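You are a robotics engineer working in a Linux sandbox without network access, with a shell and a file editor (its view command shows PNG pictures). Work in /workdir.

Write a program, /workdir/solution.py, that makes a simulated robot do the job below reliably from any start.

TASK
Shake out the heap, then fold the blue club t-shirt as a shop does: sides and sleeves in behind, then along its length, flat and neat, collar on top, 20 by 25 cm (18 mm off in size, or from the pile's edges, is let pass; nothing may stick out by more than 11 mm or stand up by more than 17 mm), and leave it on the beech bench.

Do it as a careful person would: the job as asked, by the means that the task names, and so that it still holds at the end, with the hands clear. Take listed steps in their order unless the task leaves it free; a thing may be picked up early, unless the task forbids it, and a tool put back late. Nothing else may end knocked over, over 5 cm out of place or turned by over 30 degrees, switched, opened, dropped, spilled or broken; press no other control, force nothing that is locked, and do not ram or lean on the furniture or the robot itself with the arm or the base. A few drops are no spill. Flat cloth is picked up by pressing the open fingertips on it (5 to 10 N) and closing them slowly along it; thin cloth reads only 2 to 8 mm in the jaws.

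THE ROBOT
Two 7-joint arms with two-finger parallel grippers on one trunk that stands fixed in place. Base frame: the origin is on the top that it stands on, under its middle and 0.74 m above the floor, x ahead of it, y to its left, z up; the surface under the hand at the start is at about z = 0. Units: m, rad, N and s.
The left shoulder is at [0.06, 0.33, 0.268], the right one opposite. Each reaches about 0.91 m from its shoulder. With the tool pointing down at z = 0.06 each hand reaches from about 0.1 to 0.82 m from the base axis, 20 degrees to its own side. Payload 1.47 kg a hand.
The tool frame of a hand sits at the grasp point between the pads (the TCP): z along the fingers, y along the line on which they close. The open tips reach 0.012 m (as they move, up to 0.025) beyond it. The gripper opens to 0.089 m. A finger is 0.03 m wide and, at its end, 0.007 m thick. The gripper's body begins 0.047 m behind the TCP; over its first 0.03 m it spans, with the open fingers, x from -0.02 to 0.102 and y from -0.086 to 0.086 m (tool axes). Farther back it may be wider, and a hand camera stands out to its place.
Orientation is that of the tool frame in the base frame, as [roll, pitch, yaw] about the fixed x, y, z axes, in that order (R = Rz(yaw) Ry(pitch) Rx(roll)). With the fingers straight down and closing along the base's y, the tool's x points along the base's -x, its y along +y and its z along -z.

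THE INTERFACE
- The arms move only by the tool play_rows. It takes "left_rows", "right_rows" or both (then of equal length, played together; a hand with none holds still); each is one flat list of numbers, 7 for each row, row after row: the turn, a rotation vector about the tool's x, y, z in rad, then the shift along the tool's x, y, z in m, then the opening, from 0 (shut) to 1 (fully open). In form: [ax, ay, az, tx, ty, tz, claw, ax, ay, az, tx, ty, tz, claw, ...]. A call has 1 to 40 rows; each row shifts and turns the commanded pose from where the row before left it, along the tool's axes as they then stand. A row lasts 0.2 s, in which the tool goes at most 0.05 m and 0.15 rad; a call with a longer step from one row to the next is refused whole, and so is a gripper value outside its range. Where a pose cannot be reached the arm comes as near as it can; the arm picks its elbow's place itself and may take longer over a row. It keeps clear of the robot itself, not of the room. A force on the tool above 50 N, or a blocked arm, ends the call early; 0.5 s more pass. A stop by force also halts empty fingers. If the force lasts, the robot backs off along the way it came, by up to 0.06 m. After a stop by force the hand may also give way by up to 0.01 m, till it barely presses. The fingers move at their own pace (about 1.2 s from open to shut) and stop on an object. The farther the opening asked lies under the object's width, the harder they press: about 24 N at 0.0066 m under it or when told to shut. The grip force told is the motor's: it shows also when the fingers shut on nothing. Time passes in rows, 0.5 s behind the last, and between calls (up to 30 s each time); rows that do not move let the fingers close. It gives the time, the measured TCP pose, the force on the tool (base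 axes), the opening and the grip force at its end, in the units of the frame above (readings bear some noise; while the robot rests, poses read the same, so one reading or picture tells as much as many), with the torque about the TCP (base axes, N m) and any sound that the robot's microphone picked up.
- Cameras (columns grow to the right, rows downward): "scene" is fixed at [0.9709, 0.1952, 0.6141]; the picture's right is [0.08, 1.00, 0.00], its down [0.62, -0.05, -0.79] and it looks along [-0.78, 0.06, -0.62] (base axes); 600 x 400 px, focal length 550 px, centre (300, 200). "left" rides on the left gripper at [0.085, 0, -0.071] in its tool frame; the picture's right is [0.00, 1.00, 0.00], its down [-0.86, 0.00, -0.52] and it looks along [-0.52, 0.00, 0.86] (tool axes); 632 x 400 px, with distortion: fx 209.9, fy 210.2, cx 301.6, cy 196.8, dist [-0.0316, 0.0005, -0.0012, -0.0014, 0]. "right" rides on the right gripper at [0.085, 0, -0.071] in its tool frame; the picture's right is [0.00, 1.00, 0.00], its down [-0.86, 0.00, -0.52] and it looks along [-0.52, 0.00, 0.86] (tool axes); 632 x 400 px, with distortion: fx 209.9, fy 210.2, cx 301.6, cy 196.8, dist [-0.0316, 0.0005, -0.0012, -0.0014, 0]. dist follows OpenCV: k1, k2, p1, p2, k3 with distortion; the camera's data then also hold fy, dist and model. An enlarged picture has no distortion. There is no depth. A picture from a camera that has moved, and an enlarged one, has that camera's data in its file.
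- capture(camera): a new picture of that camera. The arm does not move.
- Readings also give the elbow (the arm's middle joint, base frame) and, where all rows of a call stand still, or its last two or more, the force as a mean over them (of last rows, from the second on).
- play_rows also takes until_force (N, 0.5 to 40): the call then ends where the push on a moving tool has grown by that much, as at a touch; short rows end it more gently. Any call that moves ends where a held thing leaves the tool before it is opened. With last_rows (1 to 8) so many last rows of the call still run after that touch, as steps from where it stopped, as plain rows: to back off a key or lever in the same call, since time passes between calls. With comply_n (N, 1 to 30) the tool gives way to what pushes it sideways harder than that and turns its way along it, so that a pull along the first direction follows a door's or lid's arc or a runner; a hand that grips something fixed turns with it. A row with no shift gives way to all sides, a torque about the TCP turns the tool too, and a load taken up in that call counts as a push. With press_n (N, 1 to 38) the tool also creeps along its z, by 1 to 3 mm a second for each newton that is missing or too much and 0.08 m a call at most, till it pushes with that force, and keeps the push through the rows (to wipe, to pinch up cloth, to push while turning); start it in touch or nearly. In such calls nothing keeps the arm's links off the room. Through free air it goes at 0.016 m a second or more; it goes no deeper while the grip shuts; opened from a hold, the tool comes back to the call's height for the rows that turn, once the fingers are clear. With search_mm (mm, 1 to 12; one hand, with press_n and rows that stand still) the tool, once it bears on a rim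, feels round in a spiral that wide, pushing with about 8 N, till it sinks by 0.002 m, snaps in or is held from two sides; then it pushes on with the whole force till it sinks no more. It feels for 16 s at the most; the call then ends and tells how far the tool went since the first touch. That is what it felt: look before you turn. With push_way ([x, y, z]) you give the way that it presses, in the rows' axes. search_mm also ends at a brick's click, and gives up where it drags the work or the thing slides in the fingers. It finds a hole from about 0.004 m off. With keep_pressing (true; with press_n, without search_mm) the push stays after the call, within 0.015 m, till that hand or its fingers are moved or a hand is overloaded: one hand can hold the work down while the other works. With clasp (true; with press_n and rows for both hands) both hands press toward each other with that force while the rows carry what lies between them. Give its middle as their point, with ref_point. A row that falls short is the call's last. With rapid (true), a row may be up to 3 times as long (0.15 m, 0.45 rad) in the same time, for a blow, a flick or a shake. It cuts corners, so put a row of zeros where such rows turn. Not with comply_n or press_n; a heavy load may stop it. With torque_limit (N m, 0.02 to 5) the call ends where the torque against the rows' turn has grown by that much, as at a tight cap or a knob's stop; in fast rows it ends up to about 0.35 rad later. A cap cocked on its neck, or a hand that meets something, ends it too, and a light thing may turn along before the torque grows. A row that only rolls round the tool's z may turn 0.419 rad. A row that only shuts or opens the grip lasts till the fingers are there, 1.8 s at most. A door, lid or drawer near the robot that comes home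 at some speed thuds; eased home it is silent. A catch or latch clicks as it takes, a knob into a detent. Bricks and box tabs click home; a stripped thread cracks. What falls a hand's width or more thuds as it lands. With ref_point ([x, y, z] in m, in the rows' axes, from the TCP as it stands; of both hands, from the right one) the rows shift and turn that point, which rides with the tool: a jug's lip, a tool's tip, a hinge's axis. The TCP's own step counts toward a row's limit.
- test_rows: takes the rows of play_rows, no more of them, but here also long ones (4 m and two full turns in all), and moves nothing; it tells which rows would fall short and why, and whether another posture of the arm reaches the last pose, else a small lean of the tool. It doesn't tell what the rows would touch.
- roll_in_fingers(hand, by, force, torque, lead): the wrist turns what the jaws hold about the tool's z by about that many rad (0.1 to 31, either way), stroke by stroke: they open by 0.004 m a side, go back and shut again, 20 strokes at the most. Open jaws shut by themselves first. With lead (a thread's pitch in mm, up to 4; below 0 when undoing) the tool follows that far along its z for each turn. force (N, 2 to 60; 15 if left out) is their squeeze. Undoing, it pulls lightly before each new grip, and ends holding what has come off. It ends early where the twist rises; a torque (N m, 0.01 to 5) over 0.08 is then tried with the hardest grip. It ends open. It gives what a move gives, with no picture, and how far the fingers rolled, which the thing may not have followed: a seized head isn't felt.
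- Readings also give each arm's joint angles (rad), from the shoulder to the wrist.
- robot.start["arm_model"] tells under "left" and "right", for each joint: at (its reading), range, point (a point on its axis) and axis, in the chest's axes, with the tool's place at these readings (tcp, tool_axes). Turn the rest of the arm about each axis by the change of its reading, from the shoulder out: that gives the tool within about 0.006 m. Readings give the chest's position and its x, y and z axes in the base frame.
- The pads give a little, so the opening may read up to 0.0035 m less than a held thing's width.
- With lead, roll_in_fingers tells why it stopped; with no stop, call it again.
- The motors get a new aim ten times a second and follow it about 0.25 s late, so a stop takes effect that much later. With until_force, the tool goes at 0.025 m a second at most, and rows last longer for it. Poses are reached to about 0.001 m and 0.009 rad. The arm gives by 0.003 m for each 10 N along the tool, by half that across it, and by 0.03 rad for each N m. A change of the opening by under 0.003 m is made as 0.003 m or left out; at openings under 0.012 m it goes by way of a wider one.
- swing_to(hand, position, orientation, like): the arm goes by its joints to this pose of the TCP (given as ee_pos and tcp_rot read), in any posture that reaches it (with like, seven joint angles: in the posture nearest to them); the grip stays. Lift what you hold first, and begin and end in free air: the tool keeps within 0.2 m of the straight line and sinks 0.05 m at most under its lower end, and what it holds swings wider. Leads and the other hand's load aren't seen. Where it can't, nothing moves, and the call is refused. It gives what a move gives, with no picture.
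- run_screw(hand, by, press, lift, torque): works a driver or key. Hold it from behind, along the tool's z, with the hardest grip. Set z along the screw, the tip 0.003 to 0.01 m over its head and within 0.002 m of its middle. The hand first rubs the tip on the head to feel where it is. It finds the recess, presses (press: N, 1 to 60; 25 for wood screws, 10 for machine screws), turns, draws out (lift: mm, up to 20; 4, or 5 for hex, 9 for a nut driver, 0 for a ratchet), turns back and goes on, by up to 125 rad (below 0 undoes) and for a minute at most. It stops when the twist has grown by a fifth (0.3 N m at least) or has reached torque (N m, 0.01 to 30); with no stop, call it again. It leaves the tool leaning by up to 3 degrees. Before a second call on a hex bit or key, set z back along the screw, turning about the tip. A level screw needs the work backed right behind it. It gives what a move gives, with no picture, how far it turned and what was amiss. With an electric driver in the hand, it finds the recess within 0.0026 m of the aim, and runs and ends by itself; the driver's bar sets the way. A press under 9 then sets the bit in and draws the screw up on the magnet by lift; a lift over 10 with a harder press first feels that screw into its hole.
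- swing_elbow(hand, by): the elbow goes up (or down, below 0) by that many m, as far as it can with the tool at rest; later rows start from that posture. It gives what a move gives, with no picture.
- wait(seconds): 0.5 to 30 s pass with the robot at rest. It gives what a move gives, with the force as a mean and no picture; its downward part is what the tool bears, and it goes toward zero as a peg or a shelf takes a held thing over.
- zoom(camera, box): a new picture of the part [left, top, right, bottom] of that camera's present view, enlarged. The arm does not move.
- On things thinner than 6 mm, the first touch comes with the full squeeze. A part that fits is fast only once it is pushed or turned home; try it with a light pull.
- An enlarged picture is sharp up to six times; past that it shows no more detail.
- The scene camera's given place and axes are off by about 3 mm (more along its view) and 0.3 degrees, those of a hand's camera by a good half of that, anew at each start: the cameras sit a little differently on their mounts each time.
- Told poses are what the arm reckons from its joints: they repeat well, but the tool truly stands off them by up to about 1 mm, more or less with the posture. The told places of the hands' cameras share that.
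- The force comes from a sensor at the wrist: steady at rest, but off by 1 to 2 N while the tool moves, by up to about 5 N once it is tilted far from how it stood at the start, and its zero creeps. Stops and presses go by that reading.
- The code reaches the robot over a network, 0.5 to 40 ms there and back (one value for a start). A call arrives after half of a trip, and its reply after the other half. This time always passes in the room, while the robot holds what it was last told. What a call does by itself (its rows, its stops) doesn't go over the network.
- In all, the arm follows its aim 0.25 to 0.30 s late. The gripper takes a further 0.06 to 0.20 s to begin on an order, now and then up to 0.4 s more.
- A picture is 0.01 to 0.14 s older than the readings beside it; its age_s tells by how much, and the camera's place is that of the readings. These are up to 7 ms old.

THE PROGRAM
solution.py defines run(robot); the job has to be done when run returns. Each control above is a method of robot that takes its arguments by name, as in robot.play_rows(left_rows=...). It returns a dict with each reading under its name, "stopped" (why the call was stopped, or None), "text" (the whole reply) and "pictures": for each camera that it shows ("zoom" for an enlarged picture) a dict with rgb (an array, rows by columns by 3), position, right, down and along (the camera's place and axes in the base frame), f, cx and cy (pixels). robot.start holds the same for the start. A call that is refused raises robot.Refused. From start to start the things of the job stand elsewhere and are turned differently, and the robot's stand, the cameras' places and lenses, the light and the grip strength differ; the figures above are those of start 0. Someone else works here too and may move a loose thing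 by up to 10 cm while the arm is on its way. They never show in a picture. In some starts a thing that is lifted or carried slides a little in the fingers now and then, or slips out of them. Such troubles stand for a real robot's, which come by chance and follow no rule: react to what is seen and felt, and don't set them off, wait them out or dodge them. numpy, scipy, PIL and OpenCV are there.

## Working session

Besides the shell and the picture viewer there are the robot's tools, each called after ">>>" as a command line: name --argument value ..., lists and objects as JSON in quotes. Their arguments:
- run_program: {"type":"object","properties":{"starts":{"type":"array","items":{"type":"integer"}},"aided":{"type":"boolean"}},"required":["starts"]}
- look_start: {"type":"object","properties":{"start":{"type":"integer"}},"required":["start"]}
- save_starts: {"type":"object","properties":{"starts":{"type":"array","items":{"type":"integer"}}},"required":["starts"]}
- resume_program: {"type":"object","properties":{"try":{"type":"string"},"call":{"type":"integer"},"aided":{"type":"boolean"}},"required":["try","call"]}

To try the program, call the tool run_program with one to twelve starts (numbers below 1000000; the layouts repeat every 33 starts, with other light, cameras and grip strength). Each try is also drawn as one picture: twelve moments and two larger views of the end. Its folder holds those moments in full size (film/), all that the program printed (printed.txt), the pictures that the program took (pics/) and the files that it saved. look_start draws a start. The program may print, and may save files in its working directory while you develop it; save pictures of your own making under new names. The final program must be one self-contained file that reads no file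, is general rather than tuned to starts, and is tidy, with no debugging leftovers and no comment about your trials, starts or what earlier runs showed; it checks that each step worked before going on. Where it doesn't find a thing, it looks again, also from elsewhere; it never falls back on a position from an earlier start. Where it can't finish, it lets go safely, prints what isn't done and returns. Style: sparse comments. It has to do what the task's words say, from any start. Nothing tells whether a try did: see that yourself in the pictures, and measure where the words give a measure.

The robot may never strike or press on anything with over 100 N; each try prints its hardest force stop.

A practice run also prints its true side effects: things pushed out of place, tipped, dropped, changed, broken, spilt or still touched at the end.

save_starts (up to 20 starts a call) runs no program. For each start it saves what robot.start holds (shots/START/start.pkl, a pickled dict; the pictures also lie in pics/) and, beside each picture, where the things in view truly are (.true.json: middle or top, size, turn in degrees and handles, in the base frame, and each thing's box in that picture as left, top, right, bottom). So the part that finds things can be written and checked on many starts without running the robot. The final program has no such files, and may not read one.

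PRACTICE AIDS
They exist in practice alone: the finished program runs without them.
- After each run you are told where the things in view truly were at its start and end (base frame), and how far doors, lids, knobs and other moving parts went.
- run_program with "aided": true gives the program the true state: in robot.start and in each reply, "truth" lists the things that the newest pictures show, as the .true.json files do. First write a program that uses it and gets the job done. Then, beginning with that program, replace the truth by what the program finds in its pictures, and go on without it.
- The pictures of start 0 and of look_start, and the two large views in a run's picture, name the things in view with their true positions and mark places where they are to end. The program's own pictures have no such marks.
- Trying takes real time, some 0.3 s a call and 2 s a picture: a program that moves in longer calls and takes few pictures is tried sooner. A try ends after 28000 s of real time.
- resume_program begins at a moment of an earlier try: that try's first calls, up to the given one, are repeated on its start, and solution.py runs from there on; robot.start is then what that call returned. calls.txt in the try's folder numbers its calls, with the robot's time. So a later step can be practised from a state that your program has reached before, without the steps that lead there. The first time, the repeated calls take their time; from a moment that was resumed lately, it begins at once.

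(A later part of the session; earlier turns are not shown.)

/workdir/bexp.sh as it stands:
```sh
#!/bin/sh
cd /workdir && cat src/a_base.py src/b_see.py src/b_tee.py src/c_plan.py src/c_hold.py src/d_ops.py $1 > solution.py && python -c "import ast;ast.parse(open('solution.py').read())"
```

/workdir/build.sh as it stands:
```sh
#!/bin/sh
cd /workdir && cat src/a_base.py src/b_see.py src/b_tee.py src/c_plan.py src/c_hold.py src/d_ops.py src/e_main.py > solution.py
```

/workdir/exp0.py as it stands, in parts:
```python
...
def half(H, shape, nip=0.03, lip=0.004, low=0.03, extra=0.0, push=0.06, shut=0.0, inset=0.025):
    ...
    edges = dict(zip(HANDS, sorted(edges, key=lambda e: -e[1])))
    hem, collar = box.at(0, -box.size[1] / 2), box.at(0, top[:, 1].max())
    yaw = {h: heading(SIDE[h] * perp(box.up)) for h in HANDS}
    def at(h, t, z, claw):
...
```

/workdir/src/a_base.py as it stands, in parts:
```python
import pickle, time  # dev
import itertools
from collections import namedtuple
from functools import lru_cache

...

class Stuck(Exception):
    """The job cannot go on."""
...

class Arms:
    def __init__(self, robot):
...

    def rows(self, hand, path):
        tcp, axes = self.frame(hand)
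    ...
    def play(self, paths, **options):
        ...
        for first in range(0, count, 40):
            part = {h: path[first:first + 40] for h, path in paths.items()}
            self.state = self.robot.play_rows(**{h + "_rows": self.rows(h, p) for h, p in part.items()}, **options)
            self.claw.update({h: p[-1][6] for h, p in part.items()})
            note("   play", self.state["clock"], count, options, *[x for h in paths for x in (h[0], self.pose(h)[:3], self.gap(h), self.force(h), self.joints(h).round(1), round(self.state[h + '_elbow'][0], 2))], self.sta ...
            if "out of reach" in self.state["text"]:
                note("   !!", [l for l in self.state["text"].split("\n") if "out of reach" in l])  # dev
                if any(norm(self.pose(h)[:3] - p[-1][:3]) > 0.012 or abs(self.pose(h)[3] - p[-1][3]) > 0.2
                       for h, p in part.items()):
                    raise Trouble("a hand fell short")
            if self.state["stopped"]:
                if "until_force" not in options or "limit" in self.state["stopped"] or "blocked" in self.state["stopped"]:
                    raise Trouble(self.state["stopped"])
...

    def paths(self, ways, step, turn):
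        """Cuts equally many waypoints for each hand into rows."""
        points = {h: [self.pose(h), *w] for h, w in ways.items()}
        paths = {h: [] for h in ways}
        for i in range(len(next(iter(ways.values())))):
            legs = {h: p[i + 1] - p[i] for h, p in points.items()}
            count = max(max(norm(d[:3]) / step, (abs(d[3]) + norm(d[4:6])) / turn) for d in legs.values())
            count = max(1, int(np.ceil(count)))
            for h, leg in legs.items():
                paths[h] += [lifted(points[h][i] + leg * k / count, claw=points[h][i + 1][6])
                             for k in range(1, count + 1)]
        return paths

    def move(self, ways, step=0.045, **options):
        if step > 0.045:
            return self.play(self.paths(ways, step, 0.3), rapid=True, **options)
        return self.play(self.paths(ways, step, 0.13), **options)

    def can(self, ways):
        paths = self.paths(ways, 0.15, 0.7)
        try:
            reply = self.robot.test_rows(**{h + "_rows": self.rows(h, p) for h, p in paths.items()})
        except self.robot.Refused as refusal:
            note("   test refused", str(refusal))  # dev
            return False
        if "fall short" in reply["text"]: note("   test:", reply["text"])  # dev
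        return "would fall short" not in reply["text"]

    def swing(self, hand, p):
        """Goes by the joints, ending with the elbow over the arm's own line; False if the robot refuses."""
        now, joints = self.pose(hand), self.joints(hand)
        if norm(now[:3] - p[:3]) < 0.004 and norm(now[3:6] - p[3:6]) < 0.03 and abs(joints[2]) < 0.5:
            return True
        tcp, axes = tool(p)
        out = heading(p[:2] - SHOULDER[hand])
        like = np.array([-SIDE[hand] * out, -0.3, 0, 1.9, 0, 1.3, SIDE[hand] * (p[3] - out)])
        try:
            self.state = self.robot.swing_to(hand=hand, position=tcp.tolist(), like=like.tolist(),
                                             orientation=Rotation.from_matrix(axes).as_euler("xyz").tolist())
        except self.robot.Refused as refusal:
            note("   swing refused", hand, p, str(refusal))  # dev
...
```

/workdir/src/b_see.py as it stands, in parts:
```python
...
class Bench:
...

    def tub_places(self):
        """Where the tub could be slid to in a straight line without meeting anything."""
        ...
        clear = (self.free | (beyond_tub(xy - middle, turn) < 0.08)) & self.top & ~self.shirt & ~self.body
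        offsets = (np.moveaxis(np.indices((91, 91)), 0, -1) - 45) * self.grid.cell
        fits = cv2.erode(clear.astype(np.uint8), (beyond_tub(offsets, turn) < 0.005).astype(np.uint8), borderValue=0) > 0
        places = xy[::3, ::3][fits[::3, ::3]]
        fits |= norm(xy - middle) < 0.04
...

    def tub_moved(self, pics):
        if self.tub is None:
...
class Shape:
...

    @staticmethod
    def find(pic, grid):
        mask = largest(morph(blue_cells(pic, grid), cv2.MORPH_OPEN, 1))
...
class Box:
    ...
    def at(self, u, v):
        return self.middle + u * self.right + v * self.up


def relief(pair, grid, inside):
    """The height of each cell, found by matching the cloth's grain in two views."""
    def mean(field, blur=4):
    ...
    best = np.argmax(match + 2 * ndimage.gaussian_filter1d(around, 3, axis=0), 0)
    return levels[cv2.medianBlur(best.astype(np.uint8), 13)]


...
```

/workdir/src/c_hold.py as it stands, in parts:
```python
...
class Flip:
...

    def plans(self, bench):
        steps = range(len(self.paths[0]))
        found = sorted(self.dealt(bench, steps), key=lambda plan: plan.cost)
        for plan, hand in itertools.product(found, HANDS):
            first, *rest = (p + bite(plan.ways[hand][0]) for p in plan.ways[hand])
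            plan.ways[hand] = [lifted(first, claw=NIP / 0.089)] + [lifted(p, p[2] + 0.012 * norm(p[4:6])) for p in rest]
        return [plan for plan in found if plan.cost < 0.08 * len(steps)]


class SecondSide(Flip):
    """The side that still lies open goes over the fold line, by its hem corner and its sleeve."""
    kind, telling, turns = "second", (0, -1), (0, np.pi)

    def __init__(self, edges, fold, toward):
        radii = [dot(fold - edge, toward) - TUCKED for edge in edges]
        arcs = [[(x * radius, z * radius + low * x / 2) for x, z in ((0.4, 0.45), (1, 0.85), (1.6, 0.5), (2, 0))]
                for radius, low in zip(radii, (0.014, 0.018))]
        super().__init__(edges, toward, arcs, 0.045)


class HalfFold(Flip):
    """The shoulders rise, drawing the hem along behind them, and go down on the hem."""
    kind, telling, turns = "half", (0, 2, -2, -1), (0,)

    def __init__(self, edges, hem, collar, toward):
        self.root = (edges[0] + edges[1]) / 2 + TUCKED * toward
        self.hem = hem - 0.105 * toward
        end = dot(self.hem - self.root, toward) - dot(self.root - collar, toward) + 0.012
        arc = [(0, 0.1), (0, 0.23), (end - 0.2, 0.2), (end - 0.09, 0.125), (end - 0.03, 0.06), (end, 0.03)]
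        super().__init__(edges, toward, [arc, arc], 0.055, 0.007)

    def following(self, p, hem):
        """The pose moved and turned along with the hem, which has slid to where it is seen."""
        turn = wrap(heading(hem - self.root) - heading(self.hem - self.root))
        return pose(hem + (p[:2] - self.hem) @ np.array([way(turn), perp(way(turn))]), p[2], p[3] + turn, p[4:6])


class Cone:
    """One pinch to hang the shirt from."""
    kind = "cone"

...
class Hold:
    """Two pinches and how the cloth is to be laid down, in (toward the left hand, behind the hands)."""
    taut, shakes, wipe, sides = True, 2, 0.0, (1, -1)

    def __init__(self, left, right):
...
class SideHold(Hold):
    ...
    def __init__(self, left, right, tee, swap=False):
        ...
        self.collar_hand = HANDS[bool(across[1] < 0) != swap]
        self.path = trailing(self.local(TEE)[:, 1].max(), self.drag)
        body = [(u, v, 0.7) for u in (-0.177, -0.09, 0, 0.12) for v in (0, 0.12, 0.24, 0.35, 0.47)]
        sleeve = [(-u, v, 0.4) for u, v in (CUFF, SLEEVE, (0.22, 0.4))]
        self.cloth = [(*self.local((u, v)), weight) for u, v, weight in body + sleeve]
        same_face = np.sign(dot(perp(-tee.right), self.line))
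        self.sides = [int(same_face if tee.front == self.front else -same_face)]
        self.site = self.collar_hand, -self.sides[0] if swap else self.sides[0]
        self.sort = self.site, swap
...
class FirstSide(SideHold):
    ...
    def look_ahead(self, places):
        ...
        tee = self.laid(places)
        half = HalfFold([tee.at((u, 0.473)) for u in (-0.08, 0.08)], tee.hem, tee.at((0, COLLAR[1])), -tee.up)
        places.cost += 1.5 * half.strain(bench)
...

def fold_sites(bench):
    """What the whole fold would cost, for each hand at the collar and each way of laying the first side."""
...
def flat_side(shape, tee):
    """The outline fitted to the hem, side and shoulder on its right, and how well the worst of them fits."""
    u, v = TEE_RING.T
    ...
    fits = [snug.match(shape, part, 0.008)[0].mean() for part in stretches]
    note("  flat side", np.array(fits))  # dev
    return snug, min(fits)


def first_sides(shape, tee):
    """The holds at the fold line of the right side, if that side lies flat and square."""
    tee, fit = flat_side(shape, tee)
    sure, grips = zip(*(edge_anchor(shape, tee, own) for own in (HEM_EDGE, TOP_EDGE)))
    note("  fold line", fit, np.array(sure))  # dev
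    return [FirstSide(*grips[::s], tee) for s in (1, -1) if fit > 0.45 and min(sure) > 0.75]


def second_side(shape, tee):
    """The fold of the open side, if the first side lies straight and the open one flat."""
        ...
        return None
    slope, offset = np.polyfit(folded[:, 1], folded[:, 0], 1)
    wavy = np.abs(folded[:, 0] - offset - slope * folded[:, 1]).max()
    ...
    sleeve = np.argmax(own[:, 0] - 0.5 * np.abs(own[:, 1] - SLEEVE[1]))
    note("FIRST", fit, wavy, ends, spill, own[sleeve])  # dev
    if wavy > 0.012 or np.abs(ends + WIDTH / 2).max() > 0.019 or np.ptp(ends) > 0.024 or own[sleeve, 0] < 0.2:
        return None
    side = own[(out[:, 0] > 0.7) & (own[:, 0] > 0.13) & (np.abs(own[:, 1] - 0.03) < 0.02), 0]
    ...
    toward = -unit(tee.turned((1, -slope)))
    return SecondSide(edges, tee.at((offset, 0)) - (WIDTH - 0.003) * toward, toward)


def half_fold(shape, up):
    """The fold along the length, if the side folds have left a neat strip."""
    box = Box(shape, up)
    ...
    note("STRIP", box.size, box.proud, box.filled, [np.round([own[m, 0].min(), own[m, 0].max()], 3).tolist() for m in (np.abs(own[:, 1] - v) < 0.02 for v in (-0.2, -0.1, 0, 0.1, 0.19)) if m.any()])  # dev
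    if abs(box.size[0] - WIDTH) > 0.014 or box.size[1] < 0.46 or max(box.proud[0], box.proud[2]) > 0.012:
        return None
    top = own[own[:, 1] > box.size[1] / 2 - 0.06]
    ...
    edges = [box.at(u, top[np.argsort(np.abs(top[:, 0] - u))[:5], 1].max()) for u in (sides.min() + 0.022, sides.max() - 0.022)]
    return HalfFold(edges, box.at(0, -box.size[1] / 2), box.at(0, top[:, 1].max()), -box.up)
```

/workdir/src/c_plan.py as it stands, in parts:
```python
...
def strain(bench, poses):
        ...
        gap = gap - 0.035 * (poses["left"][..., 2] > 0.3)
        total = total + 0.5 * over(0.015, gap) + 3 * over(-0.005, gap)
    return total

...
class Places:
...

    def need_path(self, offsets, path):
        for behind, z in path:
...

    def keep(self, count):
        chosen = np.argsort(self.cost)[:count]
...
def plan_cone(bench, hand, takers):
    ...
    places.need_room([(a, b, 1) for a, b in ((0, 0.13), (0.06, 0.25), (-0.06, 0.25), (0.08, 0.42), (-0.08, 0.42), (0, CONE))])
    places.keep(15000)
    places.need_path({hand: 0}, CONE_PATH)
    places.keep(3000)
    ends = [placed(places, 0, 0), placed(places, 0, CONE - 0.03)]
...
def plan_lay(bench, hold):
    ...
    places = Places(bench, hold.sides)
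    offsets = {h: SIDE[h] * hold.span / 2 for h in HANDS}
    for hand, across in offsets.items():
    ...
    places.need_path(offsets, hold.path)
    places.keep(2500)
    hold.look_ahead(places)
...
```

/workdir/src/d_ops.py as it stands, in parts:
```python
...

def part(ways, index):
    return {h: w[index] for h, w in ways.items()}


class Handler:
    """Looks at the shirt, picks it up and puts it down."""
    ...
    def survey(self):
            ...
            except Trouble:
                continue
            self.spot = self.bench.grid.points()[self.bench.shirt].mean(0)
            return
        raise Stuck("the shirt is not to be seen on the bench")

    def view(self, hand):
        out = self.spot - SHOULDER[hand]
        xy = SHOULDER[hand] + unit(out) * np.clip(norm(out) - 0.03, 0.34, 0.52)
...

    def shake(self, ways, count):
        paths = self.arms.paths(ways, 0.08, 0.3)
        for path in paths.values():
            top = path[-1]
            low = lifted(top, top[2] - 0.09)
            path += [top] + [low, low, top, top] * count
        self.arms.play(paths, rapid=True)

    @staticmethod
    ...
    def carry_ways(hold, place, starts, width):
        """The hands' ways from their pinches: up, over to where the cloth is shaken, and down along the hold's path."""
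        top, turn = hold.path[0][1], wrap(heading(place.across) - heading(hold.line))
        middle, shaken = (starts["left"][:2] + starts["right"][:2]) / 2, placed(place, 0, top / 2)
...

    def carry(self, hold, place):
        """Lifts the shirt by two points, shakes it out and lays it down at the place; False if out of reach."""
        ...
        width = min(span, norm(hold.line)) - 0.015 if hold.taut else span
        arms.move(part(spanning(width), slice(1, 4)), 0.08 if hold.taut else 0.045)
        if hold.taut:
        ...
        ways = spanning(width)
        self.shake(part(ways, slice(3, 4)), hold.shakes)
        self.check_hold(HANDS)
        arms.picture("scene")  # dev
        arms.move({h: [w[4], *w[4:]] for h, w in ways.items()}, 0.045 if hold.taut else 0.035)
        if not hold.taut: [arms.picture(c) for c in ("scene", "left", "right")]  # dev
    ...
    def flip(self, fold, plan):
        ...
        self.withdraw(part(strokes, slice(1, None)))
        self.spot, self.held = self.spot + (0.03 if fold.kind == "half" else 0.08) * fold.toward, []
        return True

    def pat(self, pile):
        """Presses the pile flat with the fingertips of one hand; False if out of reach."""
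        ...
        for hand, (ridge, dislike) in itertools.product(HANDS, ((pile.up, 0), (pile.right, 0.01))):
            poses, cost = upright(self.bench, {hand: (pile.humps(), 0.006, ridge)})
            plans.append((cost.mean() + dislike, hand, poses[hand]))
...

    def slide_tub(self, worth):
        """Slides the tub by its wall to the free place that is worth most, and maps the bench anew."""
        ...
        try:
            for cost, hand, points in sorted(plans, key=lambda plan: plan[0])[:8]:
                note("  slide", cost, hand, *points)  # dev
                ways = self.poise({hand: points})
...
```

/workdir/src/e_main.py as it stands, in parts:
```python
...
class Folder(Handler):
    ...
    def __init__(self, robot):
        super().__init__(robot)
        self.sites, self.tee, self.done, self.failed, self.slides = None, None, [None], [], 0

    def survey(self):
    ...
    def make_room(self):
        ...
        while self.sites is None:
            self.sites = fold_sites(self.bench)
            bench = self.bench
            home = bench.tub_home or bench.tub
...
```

```bash
cd /workdir && python - <<'EOF'
def edit(p,*pairs):
    s=open(p).read()
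    for a,b in pairs:
        if isinstance(a,tuple):
            i=s.index(a[0]); j=s.index(a[1],i) if a[1] else len(s); s=s[:i]+b+s[j:]
        else:
            assert s.count(a)==1,(p,a,s.count(a)); s=s.replace(a,b)
    open(p,'w').write(s)
open('ed.py','w').write('''def edit(p,*pairs):
    s=open(p).read()
    for a,b in pairs:
        if isinstance(a,tuple):
            i=s.index(a[0]); j=s.index(a[1],i) if a[1] else len(s); s=s[:i]+b+s[j:]
        else:
            assert s.count(a)==1,(p,a,s.count(a)); s=s.replace(a,b)
    open(p,'w').write(s)
''')
edit('src/a_base.py',
("import itertools\n","import itertools\nimport re\n"),
('''class Stuck(Exception):''','''class Short(Trouble):
    """An arm could not come to the pose of some row."""

    def __init__(self, row):
        super().__init__("a hand fell short")
        self.row = row


class Stuck(Exception):'''),
(('''            if "out of reach" in self.state["text"]:''','''            if self.state["stopped"]:
                if "until_force"'''),'''            short = re.search(r"out of reach\\D*(\\d*)", self.state["text"])
            if short: note("   !!", [l for l in self.state["text"].split("\\n") if "out of reach" in l])  # dev
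            if short and not all(self.is_at(h, p[-1]) for h, p in part.items()):
                raise Short(first + int(short[1] or 1) - 1)
'''),
('''    def rows(self, hand, path):''','''    def is_at(self, hand, p):
        now = self.pose(hand)
        return norm(now[:3] - p[:3]) < 0.012 and abs(now[3] - p[3]) < 0.2

    def rows(self, hand, path):'''),
(('''    def paths(self, ways, step, turn):''','''    def can(self, ways):'''),'''    def paths(self, ways, step, turn):
        """Cuts equally many waypoints for each hand into rows; also tells which waypoint each row leads to."""
        points = {h: [self.pose(h), *w] for h, w in ways.items()}
        paths, leads = {h: [] for h in ways}, []
        for i in range(len(next(iter(ways.values())))):
            legs = {h: p[i + 1] - p[i] for h, p in points.items()}
            count = max(max(norm(d[:3]) / step, (abs(d[3]) + norm(d[4:6])) / turn) for d in legs.values())
            count = max(1, int(np.ceil(count)))
            leads += [i] * count
            for h, leg in legs.items():
                paths[h] += [lifted(points[h][i] + leg * k / count, claw=points[h][i + 1][6])
                             for k in range(1, count + 1)]
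        return paths, leads

    def move(self, ways, step=0.045, **options):
        """Goes through the waypoints, leaving out any but the last that stays out of reach with the elbows raised."""
        if step > 0.045:
            options["rapid"] = True
        raised = False
        while True:
            paths, leads = self.paths(ways, step, 0.3 if step > 0.045 else 0.13)
            try:
                return self.play(paths, **options)
            except Short as short:
                skip = raised or not self.raise_elbows(ways)
                ahead, raised = leads[short.row] + skip, True
                if ahead > leads[-1]:
                    raise
                ways = part(ways, slice(ahead, None))

    def raise_elbows(self, hands):
        drooping = [h for h in hands if abs(self.joints(h)[2]) > 0.6]
        for hand in drooping:
            try:
                self.state = self.robot.swing_elbow(hand=hand, by=0.2)
                note("   elbow", hand, self.joints(hand).round(1), self.state["text"][:200])  # dev
            except self.robot.Refused:
                continue
        return bool(drooping)

'''),
("        paths = self.paths(ways, 0.15, 0.7)\n","        paths, _ = self.paths(ways, 0.15, 0.7)\n"),
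('''            part = {h: path[first:first + 40] for h, path in paths.items()}
            self.state = self.robot.play_rows(**{h + "_rows": self.rows(h, p) for h, p in part.items()}, **options)
            self.claw.update({h: p[-1][6] for h, p in part.items()})
''','''            some = part(paths, slice(first, first + 40))
            self.state = self.robot.play_rows(**{h + "_rows": self.rows(h, p) for h, p in some.items()}, **options)
            self.claw.update({h: p[-1][6] for h, p in some.items()})
'''),
("for h, p in part.items()):\n                raise Short","for h, p in some.items()):\n                raise Short"),
('''class Arms:''','''def part(ways, index):
    return {h: w[index] for h, w in ways.items()}


class Arms:'''),
)
edit('src/b_see.py',
("    return levels[cv2.medianBlur(best.astype(np.uint8), 13)]\n",
'''    best = cv2.medianBlur(best.astype(np.uint8), 13)
    smooth = largest(inside & (cv2.morphologyEx(best, cv2.MORPH_GRADIENT, disc(3)) < 9))
    return np.where(smooth, levels[best], np.median(levels[best][smooth]))
'''),
(('''    def tub_places(self):''','''        offsets = (np.moveaxis(np.indices((91'''),'''    def tub_places(self, pile=None):
        """Where the tub could be slid to in a straight line without meeting anything."""
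        middle, turn = self.tub
        xy = self.grid.points()
        cloth = pile.holds(xy) if pile else self.shirt
        clear = (self.free | (beyond_tub(xy - middle, turn) < 0.08)) & self.top & ~cloth & ~self.body
'''),
("places = xy[::3, ::3][fits[::3, ::3]]","places = xy[::2, ::2][fits[::2, ::2]]"),
('''        return self.middle + u * self.right + v * self.up
''','''        return self.middle + u * self.right + v * self.up

    def holds(self, xy):
        return (np.abs((xy - self.middle) @ np.array([self.right, self.up]).T) < self.size / 2).all(-1)
'''),
('''    def tub_moved(self, pics):''','''    def in_tubs_place(self, xy):
        """How far the points reach into the place that the tub is to go back to."""
        return -beyond_tub(xy - self.tub_home[0], self.tub_home[1]) if self.tub_home else np.full(xy.shape[:-1], -1.0)

    def tub_moved(self, pics):'''),
)
edit('src/c_plan.py',
('''        total = total + 0.5 * over(0.015, gap) + 3 * over(-0.005, gap)
''','''        inside = [SIDE[h] * dot(perp(unit(poses[h][..., :2] - SHOULDER[h])), poses[other(h)][..., :2] - SHOULDER[h])
                  for h in HANDS]
        crossed = over(np.minimum(*inside), -0.03)
        total = total + 0.5 * over(0.015, gap) + 3 * over(-0.005, gap) + 2 * crossed
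'''),
(('''    def need_path(self, offsets, path):''','''    def keep(self, count):'''),'''    def need_air(self, points):
        self.cost += np.max([over(0.035, self.bench.air(placed(self, *point))) for point in points], 0)

    def need_paths(self, paths):
        for steps in zip(*paths.values()):
            poses = {h: airborne(h, placed(self, across, behind), z) for h, (across, behind, z) in zip(paths, steps)}
            self.cost += strain(self.bench, poses)

'''),
('''    places.keep(15000)
    places.need_path({hand: 0}, CONE_PATH)
''','''    places.need_air([(0, CONE_PATH[0][0])])
    places.keep(15000)
    places.need_paths({hand: [(0, *step) for step in CONE_PATH]})
'''),
(('''    offsets = {h: SIDE[h] * hold.span / 2 for h in HANDS}''','''    places.keep(2500)'''),'''    paths = hold.paths(hold.span)
    for hand, path in paths.items():
        places.need_reach(hand, *path[-1][:2])
    places.keep(25000)
    places.need_room(hold.cloth)
    places.need_air(hold.swept())
    places.keep(8000)
    places.need_paths(paths)
'''),
)
edit('src/c_hold.py',
(('''    def plans(self, bench):
        steps = range''','''class SecondSide(Flip):'''),'''    def reaching(self, hand, p):
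        """The pose, leaning across the ridge too if the arm would otherwise be stretched."""
        options = p + col([0, 0.15, -0.15, 0.3, -0.3, 0.45, -0.45]) * np.r_[np.zeros(4), self.toward, 0]
        return options[np.argmin(over(arm_points(hand, options)[1], ARM - 0.005))]

    def plans(self, bench):
        steps = range(len(self.paths[0]))
        found = sorted(self.dealt(bench, steps), key=lambda plan: plan.cost)
        for plan, hand in itertools.product(found, HANDS):
            first, *rest = (p + bite(plan.ways[hand][0]) for p in plan.ways[hand])
            rest = [self.reaching(hand, lifted(p, p[2] + 0.012 * norm(p[4:6]))) for p in rest]
            plan.ways[hand] = [lifted(first, claw=NIP / 0.089), *rest]
        return [plan for plan in found if plan.cost < 0.08 * len(steps)]


'''),
(('''class HalfFold(Flip):''','''    def following(self, p, hem):'''),'''class HalfFold(Flip):
    """The shoulders rise and draw back by pull, so that the hem slides after them, and then go down on the hem."""
    kind, telling, turns = "half", (0, 2, -2, -1), (0,)
    PULLS = (0, 0.05, 0.1)

    def __init__(self, edges, hem, collar, toward, pull):
        self.root, self.pull = (edges[0] + edges[1]) / 2 + TUCKED * toward, pull
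        self.hem = hem - (0.105 + pull) * toward
        end = dot(self.hem - self.root, toward) - dot(self.root - collar, toward)
        arc = [(0, 0.1), (-pull, 0.23), (end - 0.2, 0.2), (end - 0.09, 0.125), (end - 0.03, 0.06), (end, 0.03)]
        super().__init__(edges, toward, [arc, arc], 0.055, 0.007)

    def strain(self, bench):
        pile = np.array([self.hem + u * perp(self.toward) - v * self.toward
                         for u in np.linspace(-0.1, 0.1, 5) for v in np.linspace(0, 0.24, 5)])
        taken = bench.in_tubs_place(pile).max(0)
        lacking = over(0.012, bench.room(pile)).max(0)
        return super().strain(bench) + 0.1 * self.pull + 0.3 * over(taken, 0) + 4 * over(taken, 0.02) + 2 * lacking

'''),
('''    def plans(self, bench):
        return plan_lay(bench, self)
''','''    def plans(self, bench):
        return plan_lay(bench, self)

    def paths(self, width):
        """For each hand its steps as (across, behind, height); neither goes farther back than its cloth needs."""
        behind, z = np.array(self.path).T
        behind = {h: np.minimum(behind, self.farthest.get(h, 1)) for h in HANDS}
        half = np.sqrt(width ** 2 - (behind["left"] - behind["right"]) ** 2) / 2
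        return {h: np.c_[SIDE[h] * half, behind[h], z] for h in HANDS}

    def swept(self):
        """Where the hanging cloth comes down to the height of things on the bench."""
        left, right = (path[::-1] for path in self.paths(self.span).values())
        points = []
        for across, drop, _ in self.cloth:
            line = right + (left - right) * (0.5 + across / self.span)
            points.append((across, np.interp(drop + TUB_Z, line[:, 2], line[:, 1])))
        return points
'''),
('''    taut, shakes, wipe, sides = True, 2, 0.0, (1, -1)
''','''    taut, shakes, wipe, sides, farthest = True, 2, 0.0, (1, -1), {}
'''),
('''        self.path = trailing(self.local(TEE)[:, 1].max(), self.drag)
''','''        self.path = trailing(self.local(TEE)[:, 1].max(), self.drag)
        z = np.clip(self.local(HEM * [-1, 1])[1] + 0.03, self.path[1][1], self.path[0][1])
        behind = np.interp(z, *np.array(self.path)[::-1].T[::-1])
        self.path.insert(1, (behind, z))
        self.farthest = {HANDS[bool(across[1] > 0)]: behind}
'''),
('''        same_face = np.sign(dot(perp(-tee.right), self.line))
        self.sides = [int(same_face if tee.front == self.front else -same_face)]
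''','''        same_face = 1 if dot(perp(-tee.right), self.line) > 0 else -1
        self.sides = [same_face if tee.front == self.front else -same_face]
'''),
(('''        half = HalfFold([tee.at((u, 0.473))''','''def fold_sites(bench):'''),'''        strip = [tee.at((u, 0.473)) for u in (-0.08, 0.08)], tee.hem, tee.at((0, COLLAR[1])), -tee.up
        places.cost += 1.5 * np.min([HalfFold(*strip, pull).strain(bench) for pull in HalfFold.PULLS], 0)


'''),
('''    note("  flat side", np.array(fits))  # dev
    return snug, min(fits)
''','''    note("  flat side", np.array(fits))  # dev
    return snug, np.array(fits)
'''),
("outline fitted to the hem, side and shoulder on its right, and how well the worst of them fits.","outline fitted to the hem, side and shoulder on its right, and how well each of them fits."),
('''    tee, fit = flat_side(shape, tee)
    sure, grips''','''    tee, fits = flat_side(shape, tee)
    sure, grips'''),
('''    note("  fold line", fit, np.array(sure))  # dev
    return [FirstSide(*grips[::s], tee) for s in (1, -1) if fit > 0.45 and min(sure) > 0.75]
''','''    note("  fold line", np.array(sure))  # dev
    return [FirstSide(*grips[::s], tee) for s in (1, -1) if (fits > [0.75, 0.8, 0.45]).all() and min(sure) > 0.75]
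'''),
(('''def second_side(shape, tee):''','''    slope, offset = '''),'''def second_sides(shape, tee):
    """The fold of the open side, if the first side lies straight and the open one flat."""
    tee, fits = flat_side(shape, tee)
    own, out = tee.own(shape.outline), shape.out @ np.array([tee.right, tee.up]).T
    folded = own[(own[:, 0] < -0.05) & (own[:, 1] > 0.03) & (own[:, 1] < 0.43)]
    if fits.min() < 0.4 or len(folded) < 100:
        return []
'''),
('note("FIRST", fit,','note("FIRST", fits,'),
('''own[sleeve, 0] < 0.2:
        return None''','''own[sleeve, 0] < 0.2:
        return []'''),
("    return SecondSide(edges, tee.at((offset, 0)) - (WIDTH - 0.003) * toward, toward)","    return [SecondSide(edges, tee.at((offset, 0)) - (WIDTH - 0.003) * toward, toward)]"),
('''def half_fold(shape, up):
    """The fold along the length,''','''def half_folds(shape, up):
    """The folds along the length,'''),
('''box.proud[2]) > 0.012:
        return None''','''box.proud[2]) > 0.012:
        return []'''),
("    return HalfFold(edges, box.at(0, -box.size[1] / 2), box.at(0, top[:, 1].max()), -box.up)","    hem, collar = box.at(0, -box.size[1] / 2), box.at(0, top[:, 1].max())\n    return [HalfFold(edges, hem, collar, -box.up, pull) for pull in HalfFold.PULLS]"),
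)
edit('src/d_ops.py',
('''def part(ways, index):
    return {h: w[index] for h, w in ways.items()}


''',''),
(('''    def shake(self, ways, count):''','''    @staticmethod
    def cone_way'''),'''    def shake(self, ways, count):
        def jolts(top):
            low = lifted(top, top[2] - 0.09)
            return [top] + [low, low, top, top] * count

        self.arms.move({h: [*w, *jolts(w[-1])] for h, w in ways.items()}, 0.091)

'''),
(('''        top, turn = hold.path[0][1]''','''    def carry(self, hold, place):'''),'''        before, after = (wrap(heading(line) - np.pi / 2) for line in (hold.line, place.across))
        top, turn, shaken = hold.path[0][1], after - before, placed(place, 0, hold.path[0][1] / 2)
        middle = (starts["left"][:2] + starts["right"][:2]) / 2
        ways = {}
        for hand, path in hold.paths(width).items():
            steps = [(middle + share * (shaken - middle) + SIDE[hand] * width / 2 * perp(way(before + turn * share)), z, share)
                     for share, z in ((0.05, top / 2), (0.45, top + 0.02), (0.73, top + 0.03), (1, top + 0.04))]
            steps += [(placed(place, across, behind), z, 1) for across, behind, z in path]
            poses = [airborne(hand, xy, z, starts[hand][3] + turn * share) for xy, z, share in steps]
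            ways[hand] = [starts[hand]] + [lifted(p, max(p[2], 0.005 + 0.025 * norm(p[4:6]))) for p in poses]
        return ways

'''),
("part(spanning(width), slice(1, 4))","part(spanning(width), slice(1, 5))"),
("self.shake(part(ways, slice(3, 4)), hold.shakes)","self.shake(part(ways, slice(4, 5)), hold.shakes)"),
("arms.move({h: [w[4], *w[4:]] for h, w in ways.items()}","arms.move({h: [w[5], *w[5:]] for h, w in ways.items()}"),
('''        self.spot, self.held = self.spot + (0.03 if fold.kind == "half" else 0.08) * fold.toward, []
''','''        self.spot = fold.hem - LENGTH / 2 * fold.toward if fold.kind == "half" else self.spot + 0.08 * fold.toward
        self.held = []
'''),
('''    def pat(self, pile):''','''    def pat(self, pile, with_fold):'''),
("pile.humps()","pile.humps(with_fold)"),
(('''    def slide_tub(self, worth):''','''        try:
            for cost, hand, points in sorted(plans'''),'''    def slide_tub(self, goals, worth):
        """Slides the tub by its wall to the goal that is worth most, and maps the bench anew."""
        plans = []
        for cost, hand, first, last in plan_tub(self.bench, goals) if len(goals) else ():
            cost = cost - worth
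            plans.append((cost.min(), hand, [lifted(first, claw=0.6), last[cost.argmin()]]))
'''),
)
edit('src/e_main.py',
("        self.sites, self.tee, self.done, self.failed, self.slides = None, None, [None], [], 0\n","        self.sites = self.tee = self.pile = None\n        self.done, self.failed, self.slides = [None], [], 0\n"),
("                self.slide_tub(lambda xy: dot(xy, unit(home[0] - WORK_SPOT)))\n","                goals = bench.tub_places()\n                self.slide_tub(goals, dot(goals, unit(home[0] - WORK_SPOT)))\n"),
('''            elif norm(self.bench.tub[0] - home[0]) > 0.025:
                self.slide_tub(lambda xy: -10 * norm(xy - home[0]))
''','''                continue
            off, goals = norm(self.bench.tub[0] - home[0]), self.bench.tub_places(self.pile)
            goals = goals[norm(goals - home[0]) < off - 0.012]
            if off < 0.025 or not len(goals):
                break
            self.slide_tub(goals, -10 * norm(goals - home[0]))
'''),
('''            yield half_fold(shape, self.tee.up) or second_side(shape, self.tee)
''','''            flips = half_folds(shape, self.tee.up) or second_sides(shape, self.tee)
            yield from sorted(flips, key=lambda flip: flip.strain(self.bench))
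'''),
("                    if min(a, b) > 0.25:\n","                    if min(a, b) > 0.25 and norm(hold.line) > 0.15:\n"),
("        queue, laying = [], {}\n","        self.sites, queue, laying = self.sites or fold_sites(self.bench), [], {}\n"),
("itertools.chain(filter(None, self.folds(shape, tee)), self.spreads(shape, tee))","itertools.chain(self.folds(shape, tee), self.spreads(shape, tee))"),
('''                self.sites = fold_sites(self.bench)
        raise''','''                stale = True
        raise'''),
(('''        pile = self.inspect(-self.tee.up)''','''        self.side_views()  # dev
        return'''),'''        pile = self.inspect(-self.tee.up)
        for patted in range(4):
            self.spot = pile.middle
            if pile.off_size > 0.035 or pile.proud.max() > 0.025 or np.abs(pile.collar).max() > 0.026:
                break
            short = pile.size[1] < LENGTH - 0.01
            if patted and pile.rise.max() < 0.011 and not short or not self.pat(pile, short or not patted):
                break
            pile = self.inspect(pile.up)
        self.pile = pile
'''),
)
EOF
grep -n "stale\|sites" src/e_main.py
```

```text
13:        self.sites = self.tee = self.pile = None
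18:        self.sites = None
22:        while self.sites is None:
23:            self.sites = fold_sites(self.bench)
26:            if min(self.sites.values()) > CRAMPED and bench.tub and norm(bench.tub[0] - home[0]) < 0.04 and self.slides < 3:
53:        return 30 * (self.sites[site] - min(self.sites.values()))
78:            for hold in sorted(holds, key=lambda hold: self.sites[hold.site]):
89:                stale = sum(norm(grip.xy - xy) < 0.04 for grip in (hem, top) for xy in self.held) * (self.done[-1] == "side")
90:                risk = 2 * (1 - min(a, b)) + 0.5 * (1 - max(a, b)) + 12 * abs(hem.own[0] - top.own[0]) + 0.35 * stale
107:            stale = 1 - (depth / max(depths)) ** 3 * np.interp(corner.turn, (0.6, 1.5), (0.7, 1))
109:                yield 6.5 + stale, Cone(hand, corner_grip(corner))
117:                    yield moves + 2 * stale, BlindHold(*(corner_grip(c) for c in (corner, end)[::s]))
121:        self.sites, queue, laying = self.sites or fold_sites(self.bench), [], {}
158:                stale = True
```

```bash
cd /workdir && wc -l src/* && cat src/e_main.py
```

```text
   263 src/a_base.py
   378 src/b_see.py
   102 src/b_tee.py
   315 src/c_hold.py
   248 src/c_plan.py
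   326 src/d_ops.py
    32 src/e1.py
    84 src/e2.py
    50 src/e3.py
    30 src/e4.py
   131 src/e5.py
   217 src/e_main.py
    37 src/kin.py
    90 src/lib0.py
    31 src/vis0.py
  2334 total


CRAMPED = 0.06       # cost of the best folding site beyond which the tub is in the way
MOST_MOVES = 60
ONE_FOLDING = 12     # moves that starting afresh may take


class Folder(Handler):
    """Decides from each look what to do next."""

    def __init__(self, robot):
        super().__init__(robot)
        self.sites = self.tee = self.pile = None
        self.done, self.failed, self.slides = [None], [], 0

    def survey(self):
        super().survey()
        self.sites = None

    def make_room(self):
        """Finds where the folds can be made, sliding the tub aside if there is no such place."""
        while self.sites is None:
            self.sites = fold_sites(self.bench)
            bench = self.bench
            home = bench.tub_home or bench.tub
            if min(self.sites.values()) > CRAMPED and bench.tub and norm(bench.tub[0] - home[0]) < 0.04 and self.slides < 3:
                self.slides += 1
                goals = bench.tub_places()
                self.slide_tub(goals, dot(goals, unit(home[0] - WORK_SPOT)))

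    def restore_tub(self):
        """Slides the tub back if it was moved; tells whether it is in its place."""
        home = self.bench and self.bench.tub_home
        if not home:
            return True
        self.survey()
        for _ in range(4):
            if self.bench.tub is None:
                self.survey()
                continue
            off, goals = norm(self.bench.tub[0] - home[0]), self.bench.tub_places(self.pile)
            goals = goals[norm(goals - home[0]) < off - 0.012]
            if off < 0.025 or not len(goals):
                break
            self.slide_tub(goals, -10 * norm(goals - home[0]))
        return bool(self.bench.tub) and norm(self.bench.tub[0] - home[0]) < 0.045

    def repeats(self, kind):
        return len(list(itertools.takewhile(lambda k: k == kind, self.done[::-1])))

    def detour(self, site):
        """What folding at this site costs over the best one, counted in moves."""
        return 30 * (self.sites[site] - min(self.sites.values()))

    def identify(self, shape):
        """How the shirt lies, if that can be told."""
        if self.done[-1] in ("first", "second"):
            tee = self.tee.snug(shape)
            tee.rate(shape)
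            note("  expected", tee.score, tee.spill, tee.front)  # dev
            if tee.spill < 0.006:
                return tee
        if self.done[-1] not in ("cone", None) and shape.area > 0.07:
            tee = recognise(shape)
            note("  tee", tee.score, tee.front, tee.printed * 1e3)  # dev
            if tee.score > 0.6:
                return tee

    def folds(self, shape, tee):
        """The folds that the shirt is ready for."""
        if len(self.failed) >= 6:
            return
        if self.done[-1] in ("first", "second") and tee and self.repeats("second") < 3:
            flips = half_folds(shape, self.tee.up) or second_sides(shape, self.tee)
            yield from sorted(flips, key=lambda flip: flip.strain(self.bench))
        if tee and tee.front:
            holds = [hold for side in (tee, tee.other_side()) for hold in first_sides(shape, side)]
            for hold in sorted(holds, key=lambda hold: self.sites[hold.site]):
                note("  first", hold.site, self.detour(hold.site), float(pinch_poses(self.bench, hold.grips)[1]))  # dev
                if self.detour(hold.site) < 1.2 and pinch_poses(self.bench, hold.grips)[1] < 0.07:
                    yield hold

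    def side_holds(self, shape, tee):
        """Holds by one side, each with the number of moves that the job is then likely to take."""
        doubt = np.interp(tee.score, (0.6, 0.85), (1, 0)) * (self.done[-1] not in ("first", "second"))
        doubt += 0.7 * over(self.repeats("side"), 2)
        for side in (tee, tee.other_side()):
            for (a, hem), (b, top) in itertools.product(*side_anchors(shape, side)):
                stale = sum(norm(grip.xy - xy) < 0.04 for grip in (hem, top) for xy in self.held) * (self.done[-1] == "side")
                risk = 2 * (1 - min(a, b)) + 0.5 * (1 - max(a, b)) + 12 * abs(hem.own[0] - top.own[0]) + 0.35 * stale
                for pair, swap in itertools.product(((hem, top), (top, hem)), (False, True)):
                    hold = SideHold(*pair, side, swap)
                    hand, turn = hold.site
                    ahead = min(self.detour((hand, turn)), 1 + self.detour((hand, -turn)), 2.5)
                    if min(a, b) > 0.25 and norm(hold.line) > 0.15:
                        yield 4 + ahead + doubt + risk, hold

    def blind_holds(self, shape):
        """Holds by corners, the farther from where the shirt last hung the better."""
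        corners, held = shape.corners, self.held
        if len(held) == 2:
            depths = [abs(dot(c.xy - held[0], perp(unit(held[0] - held[1])))) for c in corners]
        else:
            depths = [norm(c.xy - (held[0] if held else shape.middle)) for c in corners]
        ends = [min(corners, key=lambda c: norm(c.xy - xy)) for xy in held]
        for corner, depth in zip(corners, depths):
            stale = 1 - (depth / max(depths)) ** 3 * np.interp(corner.turn, (0.6, 1.5), (0.7, 1))
            for hand in HANDS:
                yield 6.5 + stale, Cone(hand, corner_grip(corner))
            for end, s in itertools.product(ends, (1, -1)):
                span = norm(corner.xy - end.xy)
                if len(held) == 1:
                    moves = 5.3 + np.interp(span, (0.3, 0.4, 0.5), (9, 2.2, 0))
                else:
                    moves = 5.9 + np.interp(span, (0.15, 0.28, 0.38, 0.5), (9, 0, 0, 0.3)) + 20 * over(0.17, depth) + 0.4 * (self.repeats("blind") - 1)
                if moves < 8:
                    yield moves + 2 * stale, BlindHold(*(corner_grip(c) for c in (corner, end)[::s]))

    def spreads(self, shape, tee):
        """The holds that may open the shirt further, most promising first."""
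        self.sites, queue, laying = self.sites or fold_sites(self.bench), [], {}
        for moves, hold in [*self.blind_holds(shape), *(self.side_holds(shape, tee) if tee else ())]:
            cost = pinch_poses(self.bench, hold.grips)[1]
            tried = sum(norm(g.xy - xy) < 0.015 for g in hold.grips.values() for xy in self.failed)
            if cost < (0.25 if hold.kind == "cone" else 0.1):
                queue.append((moves + 15 * cost + 0.6 * tried + 1.5 * bool(tee and hold.kind != "side"), hold))
        while queue:
            queue.sort(key=lambda option: option[0] + 6 * laying.get(option[1].sort, 0))
            hold = queue[0][1]
            if hold.sort in laying:
                note("  option", hold.sort, float(queue[0][0]), float(laying[hold.sort]), *[x for g in hold.grips.values() for x in (g.xy, g.own)])  # dev
                yield queue.pop(0)[1]
            else:
                laying[hold.sort] = hold.plans(self.bench)[0].cost
                note("    planned", hold.sort, float(queue[0][0]), float(laying[hold.sort]))  # dev

    def act(self, shape):
        """Makes the best move that the arms can reach."""
        tee = self.identify(shape)
        for hold in itertools.islice(itertools.chain(self.folds(shape, tee), self.spreads(shape, tee)), 16):
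            make = self.flip if isinstance(hold, Flip) else self.cone if isinstance(hold, Cone) else self.carry
            plans = hold.plans(self.bench)[:3]
            for plan in plans:
                note("  try", hold.kind, float(plan.cost), *(plan[1:] if isinstance(plan, Place) else [x for w in plan.ways.values() for x in (w[0], w[-1])]))  # dev
                try:
                    if not make(hold, plan):
                        continue
                except Trouble:
                    self.failed += [g.xy for g in getattr(plan, "grips", hold.grips).values()]
                    raise
                note("DID", hold.kind, self.arms.state["clock"])  # dev
                if hold.kind == "first":
                    self.tee = hold.laid(plan)
                self.done, self.failed = self.done + [hold.kind], []
                return
            if isinstance(hold, (Flip, FirstSide)):
                self.bench.shunned.append(self.tee if isinstance(hold, Flip) else hold.laid(plans[0]))
                stale = True
        raise Trouble("no part of the shirt is within reach")

    def finish(self):
        """Pats the pile flat, unless it is past mending; gives its worst measure as a share of what is let pass."""
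        pile = self.inspect(-self.tee.up)
        for patted in range(4):
            self.spot = pile.middle
            if pile.off_size > 0.035 or pile.proud.max() > 0.025 or np.abs(pile.collar).max() > 0.026:
                break
            short = pile.size[1] < LENGTH - 0.01
            if patted and pile.rise.max() < 0.011 and not short or not self.pat(pile, short or not patted):
                break
            pile = self.inspect(pile.up)
        self.pile = pile
        self.side_views()  # dev
        return pile.flaw()

    def side_views(self):  # dev
        pic = self.arms.picture("scene")  # dev
        c = np.clip(project(pic, np.r_[self.spot, 0]), (105, 70), (495, 330))  # dev
        self.arms.zoom("scene", [*(c - (105, 70)), *(c + (105, 70))])  # dev

    def work(self):
        """Spreads and folds the shirt until its pile is neat; False if it never is."""
        for moves_left in range(MOST_MOVES, 0, -1):
            try:
                if self.bench is None:
                    self.survey()
                self.make_room()
                shape = self.look()
                if self.done[-1] == "half":
                    flaw = self.finish()
                    note("GOOD" if flaw < 0.9 else "BAD", flaw)  # dev
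                    if AGAIN and time.time() - T0 < LIMIT - 1500: flaw = 2  # dev
                    if flaw < 0.9 or moves_left < ONE_FOLDING:
                        return flaw < 1
                    self.done.append("rejected")
                    continue
                self.make_room()
                if self.done[-1] in ("first", "second"): self.side_views()  # dev
                if time.time() - T0 > LIMIT + 900 * (self.done[-1] in ("first", "second")): break  # dev
                self.act(shape)
            except (Trouble, self.arms.robot.Refused) as trouble:
                note("TROUBLE", str(trouble))  # dev
                self.recover()
        return False


LIMIT, AGAIN = 4500, True  # dev
def run(robot):
    folder = Folder(robot)
    try:
        if not folder.work():
            print("Not done: the shirt is not folded neatly.")
        if not folder.restore_tub():
            print("Not done: the tub is not back in its place.")
    except Stuck as stuck:
        print(f"Not done: {stuck}.")
    folder.rest()
```

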